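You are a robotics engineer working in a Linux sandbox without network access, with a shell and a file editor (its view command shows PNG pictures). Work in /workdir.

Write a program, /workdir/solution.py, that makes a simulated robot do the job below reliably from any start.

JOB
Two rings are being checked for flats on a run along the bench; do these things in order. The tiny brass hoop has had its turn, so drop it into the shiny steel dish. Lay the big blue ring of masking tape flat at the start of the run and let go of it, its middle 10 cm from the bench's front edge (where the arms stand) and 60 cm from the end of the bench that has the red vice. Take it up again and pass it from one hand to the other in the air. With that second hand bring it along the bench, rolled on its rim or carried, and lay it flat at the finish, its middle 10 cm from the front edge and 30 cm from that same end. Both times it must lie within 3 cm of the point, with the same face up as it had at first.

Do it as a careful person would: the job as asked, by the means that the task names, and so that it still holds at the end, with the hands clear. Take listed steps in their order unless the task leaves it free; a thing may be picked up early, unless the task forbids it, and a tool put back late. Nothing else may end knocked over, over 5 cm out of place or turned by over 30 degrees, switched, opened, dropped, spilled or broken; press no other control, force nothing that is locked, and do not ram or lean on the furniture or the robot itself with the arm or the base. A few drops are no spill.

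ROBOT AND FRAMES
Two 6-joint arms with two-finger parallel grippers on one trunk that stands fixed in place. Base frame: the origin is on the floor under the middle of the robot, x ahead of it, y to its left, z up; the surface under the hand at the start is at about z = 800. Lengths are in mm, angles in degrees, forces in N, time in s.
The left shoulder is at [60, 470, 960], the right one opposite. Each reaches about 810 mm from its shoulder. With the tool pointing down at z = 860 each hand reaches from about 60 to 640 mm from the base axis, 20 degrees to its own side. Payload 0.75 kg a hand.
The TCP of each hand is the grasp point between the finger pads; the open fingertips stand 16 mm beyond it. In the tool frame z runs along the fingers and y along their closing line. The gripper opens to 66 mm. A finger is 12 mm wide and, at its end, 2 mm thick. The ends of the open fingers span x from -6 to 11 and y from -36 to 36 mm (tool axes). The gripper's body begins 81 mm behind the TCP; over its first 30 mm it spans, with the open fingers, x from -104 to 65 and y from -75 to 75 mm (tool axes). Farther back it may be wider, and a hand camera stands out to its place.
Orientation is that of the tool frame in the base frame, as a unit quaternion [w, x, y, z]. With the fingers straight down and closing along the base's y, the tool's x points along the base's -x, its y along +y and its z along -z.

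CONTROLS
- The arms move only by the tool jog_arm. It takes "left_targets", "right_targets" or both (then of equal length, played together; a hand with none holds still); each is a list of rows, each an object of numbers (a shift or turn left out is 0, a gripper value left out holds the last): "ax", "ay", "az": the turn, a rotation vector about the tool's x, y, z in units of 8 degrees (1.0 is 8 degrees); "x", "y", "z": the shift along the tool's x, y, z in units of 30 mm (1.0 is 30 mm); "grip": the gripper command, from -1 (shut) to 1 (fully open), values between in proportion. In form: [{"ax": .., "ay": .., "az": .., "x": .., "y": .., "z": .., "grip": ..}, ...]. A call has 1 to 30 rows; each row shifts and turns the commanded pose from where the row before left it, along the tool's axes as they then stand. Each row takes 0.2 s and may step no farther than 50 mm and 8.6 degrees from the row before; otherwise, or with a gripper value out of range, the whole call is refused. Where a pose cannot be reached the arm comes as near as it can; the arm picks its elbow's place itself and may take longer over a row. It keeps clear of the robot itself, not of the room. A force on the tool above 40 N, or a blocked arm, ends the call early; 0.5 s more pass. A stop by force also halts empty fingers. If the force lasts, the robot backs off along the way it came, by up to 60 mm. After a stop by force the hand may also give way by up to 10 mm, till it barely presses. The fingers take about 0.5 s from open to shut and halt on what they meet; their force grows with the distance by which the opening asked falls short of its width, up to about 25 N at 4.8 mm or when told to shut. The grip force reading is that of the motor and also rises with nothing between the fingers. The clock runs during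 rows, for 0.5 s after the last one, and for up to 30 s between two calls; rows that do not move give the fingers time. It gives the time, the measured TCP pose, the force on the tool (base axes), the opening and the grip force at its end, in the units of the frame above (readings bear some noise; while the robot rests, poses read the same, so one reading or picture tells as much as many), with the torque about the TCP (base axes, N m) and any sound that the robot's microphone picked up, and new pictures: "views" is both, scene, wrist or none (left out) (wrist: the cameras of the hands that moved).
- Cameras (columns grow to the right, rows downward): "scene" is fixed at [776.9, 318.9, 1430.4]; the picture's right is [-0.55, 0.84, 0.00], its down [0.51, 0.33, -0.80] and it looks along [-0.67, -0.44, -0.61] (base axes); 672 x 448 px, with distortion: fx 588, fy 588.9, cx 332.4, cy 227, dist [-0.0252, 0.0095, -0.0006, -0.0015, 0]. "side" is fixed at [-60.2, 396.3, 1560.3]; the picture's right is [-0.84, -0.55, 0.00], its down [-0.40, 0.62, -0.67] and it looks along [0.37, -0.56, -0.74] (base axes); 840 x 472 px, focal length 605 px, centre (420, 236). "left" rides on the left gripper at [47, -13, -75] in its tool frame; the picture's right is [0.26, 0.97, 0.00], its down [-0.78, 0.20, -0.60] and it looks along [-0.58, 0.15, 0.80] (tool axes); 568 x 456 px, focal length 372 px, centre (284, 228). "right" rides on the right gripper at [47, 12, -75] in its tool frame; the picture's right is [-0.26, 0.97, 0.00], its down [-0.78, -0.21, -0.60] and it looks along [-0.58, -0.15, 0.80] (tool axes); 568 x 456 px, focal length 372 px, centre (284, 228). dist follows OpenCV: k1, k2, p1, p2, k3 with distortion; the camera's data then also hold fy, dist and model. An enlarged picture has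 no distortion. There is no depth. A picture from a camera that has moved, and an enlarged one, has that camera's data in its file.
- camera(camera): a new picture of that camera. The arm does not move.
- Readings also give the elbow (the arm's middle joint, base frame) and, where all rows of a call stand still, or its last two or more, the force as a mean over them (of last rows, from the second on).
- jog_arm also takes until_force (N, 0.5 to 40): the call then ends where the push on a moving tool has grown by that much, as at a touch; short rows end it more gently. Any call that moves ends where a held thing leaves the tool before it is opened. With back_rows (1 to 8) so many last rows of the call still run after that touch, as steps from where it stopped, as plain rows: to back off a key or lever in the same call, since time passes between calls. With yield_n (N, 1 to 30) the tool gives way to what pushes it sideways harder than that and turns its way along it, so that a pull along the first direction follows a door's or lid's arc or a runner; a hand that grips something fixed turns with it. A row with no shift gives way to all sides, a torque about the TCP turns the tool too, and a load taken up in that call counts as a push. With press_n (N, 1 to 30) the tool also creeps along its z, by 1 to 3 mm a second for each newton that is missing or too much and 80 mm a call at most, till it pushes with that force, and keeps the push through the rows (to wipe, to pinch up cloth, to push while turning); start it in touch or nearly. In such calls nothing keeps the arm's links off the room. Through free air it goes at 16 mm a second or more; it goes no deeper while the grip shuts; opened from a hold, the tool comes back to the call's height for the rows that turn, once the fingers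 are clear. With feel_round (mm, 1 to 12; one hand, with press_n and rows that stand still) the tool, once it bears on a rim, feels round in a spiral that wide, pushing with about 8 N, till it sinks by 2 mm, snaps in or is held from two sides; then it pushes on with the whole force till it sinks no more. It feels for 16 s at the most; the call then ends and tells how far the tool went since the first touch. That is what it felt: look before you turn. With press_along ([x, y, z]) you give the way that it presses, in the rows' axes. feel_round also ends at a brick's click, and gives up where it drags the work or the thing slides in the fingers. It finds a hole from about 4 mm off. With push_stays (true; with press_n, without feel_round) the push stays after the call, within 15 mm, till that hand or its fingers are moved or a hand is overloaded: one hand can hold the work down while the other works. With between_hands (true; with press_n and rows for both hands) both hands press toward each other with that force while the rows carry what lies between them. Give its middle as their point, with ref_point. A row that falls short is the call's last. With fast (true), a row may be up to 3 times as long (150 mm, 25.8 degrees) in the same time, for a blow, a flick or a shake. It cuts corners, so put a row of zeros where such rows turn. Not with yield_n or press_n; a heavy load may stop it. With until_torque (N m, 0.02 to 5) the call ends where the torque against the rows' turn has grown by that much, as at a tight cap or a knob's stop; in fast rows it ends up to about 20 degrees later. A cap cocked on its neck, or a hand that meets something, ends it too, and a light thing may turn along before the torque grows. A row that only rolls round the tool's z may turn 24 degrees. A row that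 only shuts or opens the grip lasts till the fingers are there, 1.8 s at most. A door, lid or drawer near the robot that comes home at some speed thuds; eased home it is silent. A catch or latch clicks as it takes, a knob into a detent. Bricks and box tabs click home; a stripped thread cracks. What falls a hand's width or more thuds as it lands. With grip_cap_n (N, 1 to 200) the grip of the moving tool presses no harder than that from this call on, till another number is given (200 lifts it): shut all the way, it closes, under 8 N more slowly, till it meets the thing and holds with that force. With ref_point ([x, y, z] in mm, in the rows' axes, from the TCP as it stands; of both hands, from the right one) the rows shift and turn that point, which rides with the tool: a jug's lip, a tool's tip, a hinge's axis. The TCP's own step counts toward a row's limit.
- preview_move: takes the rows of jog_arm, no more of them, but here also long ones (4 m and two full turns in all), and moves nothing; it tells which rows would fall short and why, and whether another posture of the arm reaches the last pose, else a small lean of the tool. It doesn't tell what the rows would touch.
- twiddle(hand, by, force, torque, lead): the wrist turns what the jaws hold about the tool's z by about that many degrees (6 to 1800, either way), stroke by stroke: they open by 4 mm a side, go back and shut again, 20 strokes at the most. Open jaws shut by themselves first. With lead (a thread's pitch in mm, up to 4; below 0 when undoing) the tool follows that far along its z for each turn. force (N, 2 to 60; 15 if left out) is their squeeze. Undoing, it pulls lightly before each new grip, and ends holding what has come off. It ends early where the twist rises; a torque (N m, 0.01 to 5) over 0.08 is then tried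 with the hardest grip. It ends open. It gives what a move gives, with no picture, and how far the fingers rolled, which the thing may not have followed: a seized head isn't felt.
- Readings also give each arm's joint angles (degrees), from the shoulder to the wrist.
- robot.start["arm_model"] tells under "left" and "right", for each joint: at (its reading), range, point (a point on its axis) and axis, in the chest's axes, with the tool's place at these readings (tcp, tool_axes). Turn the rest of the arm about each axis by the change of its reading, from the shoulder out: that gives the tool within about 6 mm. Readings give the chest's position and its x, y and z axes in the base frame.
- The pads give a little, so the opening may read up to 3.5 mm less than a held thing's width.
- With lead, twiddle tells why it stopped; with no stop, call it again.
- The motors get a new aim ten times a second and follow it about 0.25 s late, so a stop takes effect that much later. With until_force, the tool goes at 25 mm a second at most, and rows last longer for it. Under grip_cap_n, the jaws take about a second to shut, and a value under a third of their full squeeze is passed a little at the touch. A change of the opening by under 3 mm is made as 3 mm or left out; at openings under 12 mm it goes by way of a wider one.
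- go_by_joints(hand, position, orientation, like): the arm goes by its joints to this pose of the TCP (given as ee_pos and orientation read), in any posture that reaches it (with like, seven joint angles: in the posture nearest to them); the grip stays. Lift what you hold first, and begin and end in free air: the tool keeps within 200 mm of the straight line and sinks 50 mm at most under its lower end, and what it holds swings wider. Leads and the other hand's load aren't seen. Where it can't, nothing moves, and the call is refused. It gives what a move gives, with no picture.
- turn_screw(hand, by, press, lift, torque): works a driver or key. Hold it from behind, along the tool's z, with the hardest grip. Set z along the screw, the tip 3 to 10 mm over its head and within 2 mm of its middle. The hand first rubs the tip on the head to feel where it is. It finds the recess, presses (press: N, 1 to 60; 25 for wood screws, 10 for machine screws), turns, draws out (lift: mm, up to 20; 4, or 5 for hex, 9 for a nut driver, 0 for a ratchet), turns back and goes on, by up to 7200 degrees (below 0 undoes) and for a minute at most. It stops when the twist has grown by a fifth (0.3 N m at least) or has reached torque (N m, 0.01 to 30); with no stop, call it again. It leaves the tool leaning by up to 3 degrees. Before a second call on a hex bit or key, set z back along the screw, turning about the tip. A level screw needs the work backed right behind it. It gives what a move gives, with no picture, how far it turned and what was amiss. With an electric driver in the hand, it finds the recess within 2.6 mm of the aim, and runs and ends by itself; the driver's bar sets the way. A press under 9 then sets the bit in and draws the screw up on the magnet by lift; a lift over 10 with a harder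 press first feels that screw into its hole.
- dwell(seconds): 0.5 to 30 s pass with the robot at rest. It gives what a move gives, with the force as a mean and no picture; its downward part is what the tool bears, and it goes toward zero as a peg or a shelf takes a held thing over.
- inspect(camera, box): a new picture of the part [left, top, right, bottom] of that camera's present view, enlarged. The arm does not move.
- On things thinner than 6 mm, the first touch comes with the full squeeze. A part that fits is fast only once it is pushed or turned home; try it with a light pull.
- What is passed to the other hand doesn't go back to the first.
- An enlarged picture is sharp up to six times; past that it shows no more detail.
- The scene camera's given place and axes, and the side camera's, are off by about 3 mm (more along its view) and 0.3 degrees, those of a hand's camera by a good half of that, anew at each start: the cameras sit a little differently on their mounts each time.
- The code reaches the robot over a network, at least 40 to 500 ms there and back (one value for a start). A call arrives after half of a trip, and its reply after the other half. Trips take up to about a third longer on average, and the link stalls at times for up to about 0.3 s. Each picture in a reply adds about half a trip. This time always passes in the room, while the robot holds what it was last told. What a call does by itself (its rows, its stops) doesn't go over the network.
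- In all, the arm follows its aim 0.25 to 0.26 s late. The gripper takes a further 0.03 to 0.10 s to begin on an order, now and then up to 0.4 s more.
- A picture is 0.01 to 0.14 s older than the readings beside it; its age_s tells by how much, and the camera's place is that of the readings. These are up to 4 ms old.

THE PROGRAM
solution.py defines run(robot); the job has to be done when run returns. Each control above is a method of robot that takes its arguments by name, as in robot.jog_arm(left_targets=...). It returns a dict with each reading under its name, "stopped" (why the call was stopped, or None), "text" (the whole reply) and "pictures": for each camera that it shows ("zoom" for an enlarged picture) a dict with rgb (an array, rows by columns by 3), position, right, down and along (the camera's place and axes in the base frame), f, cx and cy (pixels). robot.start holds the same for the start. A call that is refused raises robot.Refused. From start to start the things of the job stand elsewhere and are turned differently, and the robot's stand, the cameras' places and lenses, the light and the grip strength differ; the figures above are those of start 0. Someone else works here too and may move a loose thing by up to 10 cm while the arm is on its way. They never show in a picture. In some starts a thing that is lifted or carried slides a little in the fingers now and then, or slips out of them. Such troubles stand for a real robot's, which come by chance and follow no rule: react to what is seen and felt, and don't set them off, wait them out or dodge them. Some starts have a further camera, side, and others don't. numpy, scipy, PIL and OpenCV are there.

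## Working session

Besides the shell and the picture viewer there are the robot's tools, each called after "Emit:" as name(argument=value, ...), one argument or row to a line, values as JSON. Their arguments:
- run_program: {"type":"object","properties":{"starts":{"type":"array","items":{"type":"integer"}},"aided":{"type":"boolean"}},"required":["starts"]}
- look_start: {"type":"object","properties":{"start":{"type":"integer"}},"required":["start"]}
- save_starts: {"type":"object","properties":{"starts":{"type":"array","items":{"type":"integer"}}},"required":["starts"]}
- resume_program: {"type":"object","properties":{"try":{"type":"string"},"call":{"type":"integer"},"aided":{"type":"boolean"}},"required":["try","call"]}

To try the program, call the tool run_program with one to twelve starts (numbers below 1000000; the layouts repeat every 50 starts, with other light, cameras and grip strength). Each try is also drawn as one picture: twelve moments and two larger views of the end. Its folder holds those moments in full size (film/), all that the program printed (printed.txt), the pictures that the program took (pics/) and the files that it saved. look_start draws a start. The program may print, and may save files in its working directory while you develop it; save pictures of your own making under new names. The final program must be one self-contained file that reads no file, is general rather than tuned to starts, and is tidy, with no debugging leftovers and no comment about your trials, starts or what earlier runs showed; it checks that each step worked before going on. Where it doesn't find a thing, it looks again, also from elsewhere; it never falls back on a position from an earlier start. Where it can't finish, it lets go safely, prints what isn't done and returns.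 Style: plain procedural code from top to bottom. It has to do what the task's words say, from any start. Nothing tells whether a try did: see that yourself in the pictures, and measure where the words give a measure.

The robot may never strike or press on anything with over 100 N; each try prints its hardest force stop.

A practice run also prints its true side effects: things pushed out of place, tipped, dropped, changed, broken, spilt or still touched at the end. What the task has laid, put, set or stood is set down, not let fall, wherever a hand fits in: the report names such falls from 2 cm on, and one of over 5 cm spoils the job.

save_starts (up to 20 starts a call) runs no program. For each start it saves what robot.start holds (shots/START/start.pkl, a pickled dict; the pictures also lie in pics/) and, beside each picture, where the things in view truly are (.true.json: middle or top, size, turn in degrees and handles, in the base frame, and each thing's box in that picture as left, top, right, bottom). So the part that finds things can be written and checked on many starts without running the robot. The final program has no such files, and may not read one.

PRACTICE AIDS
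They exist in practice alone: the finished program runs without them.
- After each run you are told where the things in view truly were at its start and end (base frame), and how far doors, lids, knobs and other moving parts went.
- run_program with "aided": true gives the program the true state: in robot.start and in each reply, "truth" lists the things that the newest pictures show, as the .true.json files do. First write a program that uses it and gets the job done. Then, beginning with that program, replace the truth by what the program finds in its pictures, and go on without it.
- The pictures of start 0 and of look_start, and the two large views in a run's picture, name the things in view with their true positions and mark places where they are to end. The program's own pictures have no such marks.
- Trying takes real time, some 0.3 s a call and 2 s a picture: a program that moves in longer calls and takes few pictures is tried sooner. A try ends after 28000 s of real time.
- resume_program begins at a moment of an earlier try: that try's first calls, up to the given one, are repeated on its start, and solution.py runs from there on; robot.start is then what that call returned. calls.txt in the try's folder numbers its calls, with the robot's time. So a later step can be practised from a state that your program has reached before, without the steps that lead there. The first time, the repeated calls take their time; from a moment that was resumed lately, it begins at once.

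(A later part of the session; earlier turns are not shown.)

```bash
cd /workdir; wc -l src/*.py dev/*.py; cat runs/008_start14/dbg.txt
```

```text
  103 src/10_head.py
  182 src/20_arms.py
  116 src/30_views.py
   89 src/40_calib.py
  198 src/50_find.py
  190 src/60_plan.py
  417 src/70_job.py
   17 dev/a1.py
   31 dev/a2.py
   21 dev/a3.py
   21 dev/a4.py
   58 dev/base.py
   17 dev/e2.py
   29 dev/e3.py
   44 dev/off.py
   72 dev/reg.py
   15 dev/show.py
    4 dev/sub.py
   19 dev/t1.py
   13 dev/t10.py
    8 dev/t11.py
   18 dev/t12.py
    7 dev/t13.py
   23 dev/t2.py
   11 dev/t3.py
   13 dev/t4.py
   13 dev/t5.py
   14 dev/t6.py
   13 dev/t7.py
   34 dev/t8.py
   15 dev/t9.py
   29 dev/vis.py
   37 dev/wrap.py
 1891 total
 37 vice 7551.0 7551
 41 corner [291.9 398.2 800. ] [-0. -1.  0.] [array([ 1. ,  0.2, -0.7, -3.4, -0.6,  0.6, -4.6, -3.4, -2.1, -0.8,  0.3,  0.3]), array([-1.1, -0.2, -0.1,  2.6, -0.1,  0.4, -1.8, -1.8,  1.2, -0.5, -0.3,  1.5])] [array([-1.2, -0.6,  1.8]), array([-1.1, -0.6,  0.9])]
 41 find dish 3.92 [448.2 -85.2 800. ]
 41 find roll 13.86 [ 483.7 -308.4  800. ]
 41 find hoop 1.83 [ 357.3 -236.1  800. ]
 41 Done: finding the bench and the things.
 41 pinch right 0 0 0.24
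 50 find hoop 0.53 [ 355.8 -236.5  800. ]
 54 find hoop 0.0 [ 335.8 -256.5  800. ]
 58 find hoop 0.52 [ 311.  -304.6  800. ]
 58 pinch right 0 0 0.26
 61 find hoop 0.51 [ 308.6 -304.8  800. ]
 64 find hoop 0.56 [ 309.5 -305.3  800. ]
 65 touch [-1.6 -0.7  0.2]
 66 opening 25.6
 72 find dish 1.2 [449.1 -85.7 800. ]
 72 find hoop in dish 0.0 [ 391.6 -143.2  800. ]
 76 find dish 1.25 [448.8 -85.1 800. ]
 76 find hoop in dish 0.0 [448.9 -56.1 800. ]
 81 find dish 1.0 [449.3 -88.1 800. ]
 81 find hoop in dish 0.0 [454.2 -84.4 800. ]
 84 find hoop 0.49 [ 311.  -304.6  800. ]
 84 pinch right 0 0 0.25
 89 find hoop 0.52 [ 308.4 -304.8  800. ]
 93 find hoop 0.56 [ 309.2 -305.7  800. ]
 94 touch [-0.1  0.1  0.1]
 95 opening 22.4
101 find dish 1.14 [449.6 -86.  800. ]
101 find hoop in dish 0.0 [480.4 -57.7 800. ]
105 find dish 1.24 [448.8 -85.1 800. ]
105 find hoop in dish 0.0 [450.7 -57.4 800. ]
110 find dish 1.07 [449.5 -88.2 800. ]
110 find hoop in dish 0.0 [ 392.  -145.7  800. ]
113 find hoop 0.41 [ 310.8 -305.6  800. ]
113 pinch right 0 0 0.25
118 find hoop 0.52 [ 308.5 -305.7  800. ]
122 find hoop 0.56 [ 309.2 -306.4  800. ]
123 touch [-0.2  0.1  0. ]
124 opening 24.4
130 find dish 1.15 [449.5 -85.9 800. ]
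130 find hoop in dish 0.0 [478.7 -56.4 800. ]
134 find dish 1.21 [448.7 -85.1 800. ]
134 find hoop in dish 0.0 [450.6 -85.6 800. ]
139 find dish 1.0 [449.3 -88.1 800. ]
139 find hoop in dish 0.0 [ 391.8 -145.6  800. ]
142 find hoop 0.48 [ 310.9 -305.6  800. ]
142 pinch right 0 0 0.25
148 find hoop 0.51 [ 308.3 -305.3  800. ]
152 find hoop 0.56 [ 309.2 -306.3  800. ]
153 touch [-0.8  0.7  0. ]
154 opening 21.0
160 find dish 1.11 [449.3 -86.2 800. ]
160 find hoop in dish 0.0 [482.7 -57.3 800. ]
164 find dish 1.23 [448.5 -85.1 800. ]
164 find hoop in dish 0.0 [419.2 -73.  800. ]
169 find dish 1.0 [449.1 -84.6 800. ]
169 find hoop in dish 0.0 [454.6 -83.3 800. ]
172 find hoop 0.46 [ 310.8 -306.9  800. ]
172 pinch right 0 0 0.27
175 find hoop 0.52 [ 308.4 -307.1  800. ]
180 find hoop 0.57 [ 309.3 -307.7  800. ]
181 touch [-1.5 -0.9 -0.2]
182 opening 27.4
188 find dish 1.17 [448.5 -86.2 800. ]
188 find hoop in dish 0.0 [ 391.  -143.7  800. ]
192 find dish 1.18 [448.6 -85.3 800. ]
192 find hoop in dish 0.0 [449.9 -90.  800. ]
197 find dish 1.01 [449.5 -88.4 800. ]
197 find hoop in dish 0.0 [ 392.  -145.9  800. ]
200 find hoop 0.52 [ 310.9 -306.9  800. ]
200 pinch right 0 0 0.25
205 find hoop 0.5 [ 308.4 -307.   800. ]
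207 find hoop 0.55 [ 309.  -307.6  800. ]
208 touch [0.7 0.8 0. ]
209 opening 27.2
215 find dish 1.13 [448.3 -85.9 800. ]
215 find hoop in dish 0.0 [ 390.8 -143.4  800. ]
219 find dish 1.21 [448.5 -85.4 800. ]
219 find hoop in dish 0.0 [449.8 -87.7 800. ]
224 find dish 1.06 [449.  -84.8 800. ]
224 find hoop in dish 0.0 [ 391.5 -142.3  800. ]
227 find hoop 0.53 [ 310.9 -306.9  800. ]
227 pinch right 0 0 0.26
233 find hoop 0.51 [ 308.7 -307.1  800. ]
236 find hoop 0.56 [ 309.1 -307.8  800. ]
237 touch [0.5 0.7 0.1]
238 opening 21.2
244 find dish 1.15 [449.1 -86.  800. ]
244 find hoop in dish 0.0 [ 391.6 -143.5  800. ]
248 find dish 1.26 [448.7 -85.2 800. ]
248 find hoop in dish 0.0 [451.8 -56.9 800. ]
253 find dish 1.02 [449.4 -88.2 800. ]
253 find hoop in dish 0.0 [ 391.9 -145.7  800. ]
256 find hoop 0.5 [ 310.9 -308.8  800. ]
256 Stopped because the hoop does not stay in the fingers. Not done: dropping the hoop into the dish; laying the roll at the start; passing the roll from hand to hand; laying the roll at the finish; the last check.
```

```bash
cd /workdir; cat src/10_head.py src/20_arms.py src/30_views.py
```

```text
"""Drop the brass hoop into the steel dish, then take the roll of tape along its run.

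Lengths are in mm and angles in degrees, in the robot's base frame.  A pose is a pair
(point, rotation matrix); poses of a hand are those of the true hand, not of its reading.
"""
from contextlib import suppress
from types import SimpleNamespace

import cv2
import numpy as np
from scipy.optimize import least_squares

BENCH_Z = 800.0
UP = np.array([0.0, 0.0, 1.0])
DOWN = np.diag([-1.0, 1.0, -1.0])
JOINTS = [0, 1, 3, 4, 5, 6]
SIDES = {"left": 1, "right": -1}

# The job: the two points, and how far beside one the roll may be aimed to spare the dish.
FROM_FRONT, START_FROM_END, FINISH_FROM_END, LEEWAY = 100.0, 600.0, 300.0, 15.0

# The things.
ROLL_OUTER, ROLL_BLUE, ROLL_INNER, ROLL_HEIGHT = 55.8, 41.0, 38.0, 25.0
DISH_RADIUS, DISH_FLOOR, DISH_HEIGHT = 51.5, 10.0, 29.0
HOOP_RADIUS, HOOP_HEIGHT = 6.0, 2.0
ROLL_TO_DISH = ROLL_OUTER + DISH_RADIUS + 6

# The bench is clear this far back from its front edge; the robot's own platform ends at this x.
CLEAR_DEPTH, PLATFORM_X = 270.0, 165.0

# In the tool's frame: the middle of the fingertips, and the point that is set on the roll's wall.
TIP, PINCH = np.array([2.5, 0.0, 16.7]), np.array([2.5, 0.0, 6.0])

# Openings on the way to a thing, the way back from a grip, and the height at which things are carried.
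HOOP_OPENING, ROLL_OPENING, BACK_OFF, CARRY_HEIGHT = 30.0, 44.0, 55.0, 42.0

# How far both hands lean apart while the roll passes between them.
PASSING_LEAN = 35.0

# The part of the bench's plane that is mapped, at 1 mm a pixel.
MAP_X, MAP_Y = np.arange(150.0, 700.0), np.arange(-480.0, 520.0)

# Where the left hand looks at the bench to calibrate, as (x, y, height, heading, lean); the right one mirrors it.
CALIBRATION_POSES = [(270, 170, 200, -35, 0), (300, 100, 120, -50, 0), (300, 60, 140, 0, 15),
                     (310, 130, 160, 90, 35), (420, 300, 160, 0, 0)]

# How far off the readings may be.  An arm: six joints, its foot, its hand.
ARM_SPREAD = np.array([0.8, 0.4, 0.4, 3.0, 3.0, 3.0, 8.0, 8.0, 6.0, 0.7, 0.7, 1.0])
CAMERA_SPREAD = np.array([3.0, 3.0, 3.0, 0.25, 0.25, 0.25])


class Failed(Exception):
    """A step of the job could not be done."""


# ---------------------------------------------------------------- geometry

def turn(vector):
    """The rotation matrix of a rotation vector."""
    return cv2.Rodrigues(np.radians(np.asarray(vector, float)))[0]


def turn_of(matrix):
    """The rotation vector of a rotation matrix."""
    return np.degrees(cv2.Rodrigues(np.ascontiguousarray(matrix))[0].ravel())


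def length(vector):
    return np.linalg.norm(vector, axis=-1)


def unit(vector):
    return vector / np.maximum(length(vector), 1e-9)[..., None]


def level(angle):
    """Level unit vectors at these angles from the base's x."""
    angle = np.radians(angle)
    return np.stack([np.cos(angle), np.sin(angle), 0 * angle], -1)


def above(point, height):
    """The point at this height over the bench."""
    return np.array([point[0], point[1], BENCH_Z + height])


def tipped(axis):
    """The smallest rotation that takes the upright to this axis."""
    normal = np.cross(UP, axis)
    return turn(unit(normal) * np.degrees(np.arctan2(length(normal), axis[2])))


def facing(heading, lean=0.0):
    """A hand that points down, looks along the heading and leans its body that way."""
    return turn(UP * heading) @ DOWN @ turn([0, lean, 0])


def heading_of(arm, rotation):
    """The heading of a hand, wound into the range that this arm's wrist allows."""
    upright = tipped(-rotation[:, 2]).T @ rotation
    middle = -40 * arm.sign
    return (np.degrees(np.arctan2(-upright[1, 0], -upright[0, 0])) - middle + 180) % 360 - 180 + middle


# ---------------------------------------------------------------- the arms

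def make_arm(start, name):
    model = start["arm_model"][name]
    chest, axes = np.array(start["chest position"]), np.array(start["chest axes"])
    left, _, right = np.linalg.svd(np.array(model["tool_axes"]) @ axes)
    arm = SimpleNamespace(
        name=name, sign=SIDES[name], parked=False,
        zero=np.array(model["at"])[JOINTS],
        limits=np.array(model["range"])[JOINTS],
        points=np.array(model["point"])[JOINTS] @ axes + chest,
        axes=unit(np.array(model["axis"])[JOINTS] @ axes),
        tcp=np.array(model["tcp"]) @ axes + chest,
        tool=(left @ right).T,
        # How far the command has to lead each joint, going down and going up.
        lead=np.array([[-0.2, -1.2, -0.7, -0.2, -0.3, -0.2], [0.2, 0.8, 0.4, 0.2, 0.2, 0.2]]),
        # Errors of the readings: six joints, the arm's foot, the hand; and the camera on the hand.
        error=np.zeros(12), mount=np.zeros(3))
    arm.joints = arm.zero
    arm.aim = chain(arm, arm.zero)[:2]
    return arm


def chain(arm, joints):
    """The tool's pose at these joint angles, and its Jacobian."""
    rotation, shift = np.eye(3), np.zeros(3)
    points, axes = np.empty((6, 3)), np.empty((6, 3))
    for k in range(6):
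        points[k], axes[k] = rotation @ arm.points[k] + shift, rotation @ arm.axes[k]
        rotation = rotation @ turn(arm.axes[k] * (joints[k] - arm.zero[k]))
        shift = points[k] - rotation @ arm.points[k]
    tcp = rotation @ arm.tcp + shift
    return tcp, rotation @ arm.tool, np.hstack([np.radians(np.cross(axes, tcp - points)), axes]).T


def solve(arm, point, rotation, joints):
    """The joint angles of a pose of the chain, sought from the given ones, or None."""
    for _ in range(30):
        tcp, tool, jacobian = chain(arm, joints)
        miss = np.r_[point - tcp, turn_of(rotation @ tool.T)]
        if np.abs(miss).max() < 0.02:
            return joints
        step = np.linalg.solve(jacobian.T @ jacobian + 1e-4 * np.eye(6), jacobian.T @ miss)
        joints = joints + step * min(1.0, 20.0 / np.abs(step).max())
    return None


def hand_pose(arm):
    """Where the hand truly is."""
    tcp, tool, _ = chain(arm, arm.joints + arm.error[:6])
    return tcp + arm.error[6:9] + tool @ arm.error[9:], tool


def readings_for(arm, point, rotation, near):
    """The joint readings at which the hand truly has this pose, or None."""
    tcp = point - arm.error[6:9] - rotation @ arm.error[9:]
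    joints = solve(arm, tcp, rotation, near + arm.error[:6])
    return None if joints is None else joints - arm.error[:6]


def is_at(arm, point):
    return length(hand_pose(arm)[0] - point) < 10


def take_readings(job, reply):
    job.reply = reply
    for arm in job.arms.values():
        w, *vector = reply[arm.name + "_orientation"]
        rotation = turn(unit(np.array(vector)) * 2 * np.degrees(np.arctan2(length(vector), w)))
        joints = np.array(reply[arm.name + "_joint angles"])[JOINTS]
        finer = solve(arm, np.array(reply[arm.name + "_ee_pos"]), rotation, joints)
        arm.joints = finer if finer is not None and np.abs(finer - joints).max() < 0.6 else joints
        arm.opening = reply[arm.name + "_opening"]


def jog(job, arm, rows, **options):
    """Play rows on one arm; False if the robot ended them early."""
    for first in range(0, len(rows), 30):
        reply = job.robot.jog_arm(**{arm.name + "_targets": rows[first:first + 30]}, **options)
        take_readings(job, reply)
        if reply["stopped"] or "out of reach" in reply["text"]:
            arm.aim = chain(arm, arm.joints)[:2]
            return False
    return True


def joint_path(arm, point, rotation, pace):
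    """Joint readings, one a row, along a straight and eased way to the pose, or None."""
    here, now = hand_pose(arm)
    tilts = [turn_of(tipped(-matrix[:, 2])) for matrix in (now, rotation)]
    headings = [heading_of(arm, matrix) for matrix in (now, rotation)]
    swing = np.hypot(length(tilts[1] - tilts[0]), headings[1] - headings[0])
    count = int(np.pi / 2 * max(length(point - here), 4.0 * swing) / pace) + 2
    path = [arm.joints]
    for part in (1 - np.cos(np.pi * np.arange(1, count + 1) / count)) / 2:
        between = turn(tilts[0] + part * (tilts[1] - tilts[0])) @ facing(np.interp(part, [0, 1], headings))
        path.append(readings_for(arm, here + part * (point - here), between, path[-1]))
        if path[-1] is None:
            return None


def move(job, arm, point, rotation, pace=24.0, free=True):
    """Move the hand straight to a pose, leading each joint by its friction.

    In free air, what a joint still lacks at the end is added to its lead.
    """
    path = joint_path(arm, point, rotation, pace)
    if path is None:
        raise Failed(f"the {arm.name} hand cannot reach {np.round(point)}")
    arm.parked, rows = False, []
    for before, joints in zip(path, path[1:]):
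        rising = np.clip(0.5 + (joints - before) / (0.2 / len(path)), 0, 1)
        aim = chain(arm, joints + (1 - rising) * arm.lead[0] + rising * arm.lead[1])[:2]
        shift = arm.aim[1].T @ (aim[0] - arm.aim[0]) / 30
        swing = turn_of(arm.aim[1].T @ aim[1]) / 8
        parts = int(max(length(shift) / 1.5, length(swing))) + 1
        for k in range(parts):
            step = np.r_[turn(swing * 8 * k / parts).T @ shift, swing] / parts
            rows.append(dict(zip(("x", "y", "z", "ax", "ay", "az"), step.tolist())))
        arm.aim = aim
    done = jog(job, arm, rows + [{}, {}])
    if done and free:
        lacking = np.clip(path[-1] - arm.joints, -1.0, 1.0)
        arm.lead = np.clip(arm.lead + lacking * np.clip([1.5 - 1.5 * rising, 1.5 * rising], 0, 1), -3.5, 3.5)
        arm.lead = np.sort(arm.lead, axis=0)
    return done


def settle(job, arm, point, rotation, within=1.2, pace=24.0):
    """Move to a pose in free air and correct until the hand is there; False if a move was stopped."""
    for _ in range(5):
        if not move(job, arm, point, rotation, pace):
            return False
        here, now = hand_pose(arm)
        if length(point - here) < within and length(turn_of(rotation @ now.T)) < 0.6 * within:
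            break
    return True


def close_in(job, arm, point, rotation, within=1.5):
    """Move slowly to a pose among the things; False if something is in the way."""
    if not move(job, arm, point, rotation, 12.0, free=False):
        return False
    miss = length(point - hand_pose(arm)[0])
    return miss < within or (miss < 7 and settle(job, arm, point, rotation, within))


def set_opening(job, arm, opening, force=200.0):
    """Open the fingers to this width; at 0 they shut, with this force at the most."""
    if opening == 0 or abs(arm.opening - opening) > 2:
        jog(job, arm, [{"grip": opening / 33.0 - 1}, {}, {}, {}], grip_cap_n=force)


def back_off(job, arm):
    """Draw the hand back along its fingers."""
    here, now = hand_pose(arm)
    move(job, arm, here - BACK_OFF * now[:, 2], now, 16.0, free=False)


def park(job, arm):
    """Take the hand up and to its own side."""
    if not arm.parked:
        go(job, arm, np.array([330.0, 440.0 * arm.sign, BENCH_Z + 220]), facing(-20 * arm.sign), 20.0)
        arm.parked = True


def go(job, arm, point, rotation, within=2.0):
    """Take the hand through free air to a pose, by a way nearer to its shoulder if need be."""
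    if joint_path(arm, point, rotation, 24.0) is None:
        middle = (hand_pose(arm)[0] + point) / 2
        outward = middle - arm.points[1]
        azimuth = np.degrees(np.arctan2(outward[1], outward[0]))
        move(job, arm, above(arm.points[1] + 430 * level(azimuth), 150), facing(azimuth))
    return settle(job, arm, point, rotation, within)


def travel(job, arm, point, rotation, within=2.0):
    """Take one hand to a pose over the bench, with the other out of its way."""
    park(job, job.arms["left" if arm.name == "right" else "right"])
    return go(job, arm, point, rotation, within)

# ---------------------------------------------------------------- pictures

def make_view(job, camera, picture):
    """A picture with its camera's reported place; a hand's is kept in the tool's frame."""
    left, _, right = np.linalg.svd([picture["right"], picture["down"], picture["along"]])
    view = SimpleNamespace(camera=camera, rgb=picture["rgb"].astype(np.float32), f=picture["f"],
                           centre=np.array([picture["cx"], picture["cy"]]) - 0.5,
                           origin=np.array(picture["position"], float), axes=left @ right)
    if camera in SIDES:
        view.joints = job.arms[camera].joints
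        tcp, tool, _ = chain(job.arms[camera], view.joints)
        view.origin, view.axes = tool.T @ (view.origin - tcp), view.axes @ tool
    return view


def camera_pose(job, view):
    """Where the camera of a view truly was: its place, and its axes as rows."""
    if view.camera not in SIDES:
        error = job.camera_errors[view.camera]
        return view.origin + error[:3], view.axes @ turn(error[3:]).T
    arm = job.arms[view.camera]
    tcp, tool, _ = chain(arm, view.joints + arm.error[:6])
    return tcp + arm.error[6:9] + tool @ (view.origin + arm.error[9:] + arm.mount), view.axes @ tool.T


def project(job, view, points):
    origin, axes = camera_pose(job, view)
    local = (points - origin) @ axes.T
    return view.centre + view.f * local[..., :2] / np.maximum(local[..., 2:], 1e-3)


def on_plane(job, view, pixels, height=0.0):
    """The points at this height over the bench that the pixels show."""
    origin, axes = camera_pose(job, view)
    rays = (pixels - view.centre) / view.f @ axes[:2] + axes[2]
    return origin + rays * (BENCH_Z + height - origin[2]) / rays[..., 2:]


def colours_at(job, view, points):
    """The colours that a view shows at a table of points; nan outside the picture."""
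    pixels = np.clip(project(job, view, points), -9, 9999).astype(np.float32)
    return cv2.remap(view.rgb, pixels, None, cv2.INTER_LINEAR, borderValue=(np.nan,) * 3)


def flatten(job, view, xs, ys, height=0.0):
    """The view from straight above, on a grid of rows xs and columns ys; nan where not seen."""
    origin, axes = camera_pose(job, view)
    step = xs[1] - xs[0]
    corner = above((xs[0], ys[0]), height) - origin
    lens = np.array([[view.f, 0, view.centre[0]], [0, view.f, view.centre[1]], [0, 0, 1]])
    warp = lens @ axes @ np.array([[0, step, 0], [step, 0, 0], corner]).T
    flat = cv2.warpPerspective(view.rgb, warp, (len(ys), len(xs)), borderValue=(np.nan,) * 3,
                               flags=cv2.INTER_LINEAR | cv2.WARP_INVERSE_MAP)
    flat[warp[2, 0] * np.arange(len(ys)) + warp[2, 1] * np.arange(len(xs))[:, None] + warp[2, 2] < 1] = np.nan
    return flat


def enlarge(job, camera, box):
    reply = job.robot.inspect(camera=camera, box=[int(edge) for edge in box])
    return make_view(job, camera, reply["pictures"]["zoom"])


def look(job, camera, point=None, radius=0.0):
    """A new view, enlarged on a ball round the point if one is given; None if that is out of sight."""
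    whole = job.first_views[camera]
    size = np.array(whole.rgb.shape[1::-1])
    if point is None:
        return enlarge(job, camera, [0, 0, *size])
    origin, axes = camera_pose(job, whole)
    middle = project(job, whole, point)
    span = max(whole.f * radius * length(point - origin) / max((point - origin) @ axes[2], 1) ** 2, size[1] / 12)
    low, high = np.maximum(middle - span, 0), np.minimum(middle + span, size)
    return enlarge(job, camera, [*low, *high]) if (high - low).min() > min(span, size[1] / 2) else None


def glance(job, point, radius):
    """Views of a place from the fixed cameras and from the hands that are at work."""
    cameras = [*job.camera_errors, *(arm.name for arm in job.arms.values() if not arm.parked)]
    views = [look(job, camera) if camera in SIDES else look(job, camera, point, radius) for camera in cameras]
    return [view for view in views if view is not None]


def survey(job, camera):
    """Enlarged views of all that a fixed camera sees of the front of the bench."""
    whole = job.first_views[camera]
    size = np.array(whole.rgb.shape[1::-1])
    pixels = project(job, whole, np.array([above((x, y), 0) for x in range(190, 580, 20) for y in range(-380, 400, 20)]))
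    boxes = [(size * 0.32 * [i, j], size * (0.32 * np.array([i, j]) + 0.36)) for i in range(3) for j in range(3)]
    return [enlarge(job, camera, [*low, *high]) for low, high in boxes
            if ((pixels > low) & (pixels < high)).all(1).sum() > 15]


def join(job, views):
    """One view of the bench from above, put together from views of one fixed camera."""
    rgb = np.full((len(MAP_X), len(MAP_Y), 3), np.nan, np.float32)
    for view in views:
        rgb = np.where(np.isnan(rgb), flatten(job, softened(view), MAP_X, MAP_Y), rgb)
    origin, axes = camera_pose(job, views[0])
    return SimpleNamespace(camera=views[0].camera, rgb=rgb, f=origin[2] - BENCH_Z,
                           centre=np.array([origin[1] - MAP_Y[0], origin[0] - MAP_X[0]]), origin=views[0].origin,
                           axes=np.array([[0, 1, 0], [1, 0, 0], [0, 0, -1]]) @ axes.T @ views[0].axes)


def blur(image, sigma):
    return cv2.GaussianBlur(image, (0, 0), sigma)


def softened(view):
    return SimpleNamespace(**{**vars(view), "rgb": blur(view.rgb, 0.7)})


def is_wood(rgb):
    red, green, blue = np.moveaxis(rgb, -1, 0)
    return (red > 70) & (red > 1.2 * blue) & (green > 0.6 * red) & (green < 0.94 * red)
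```

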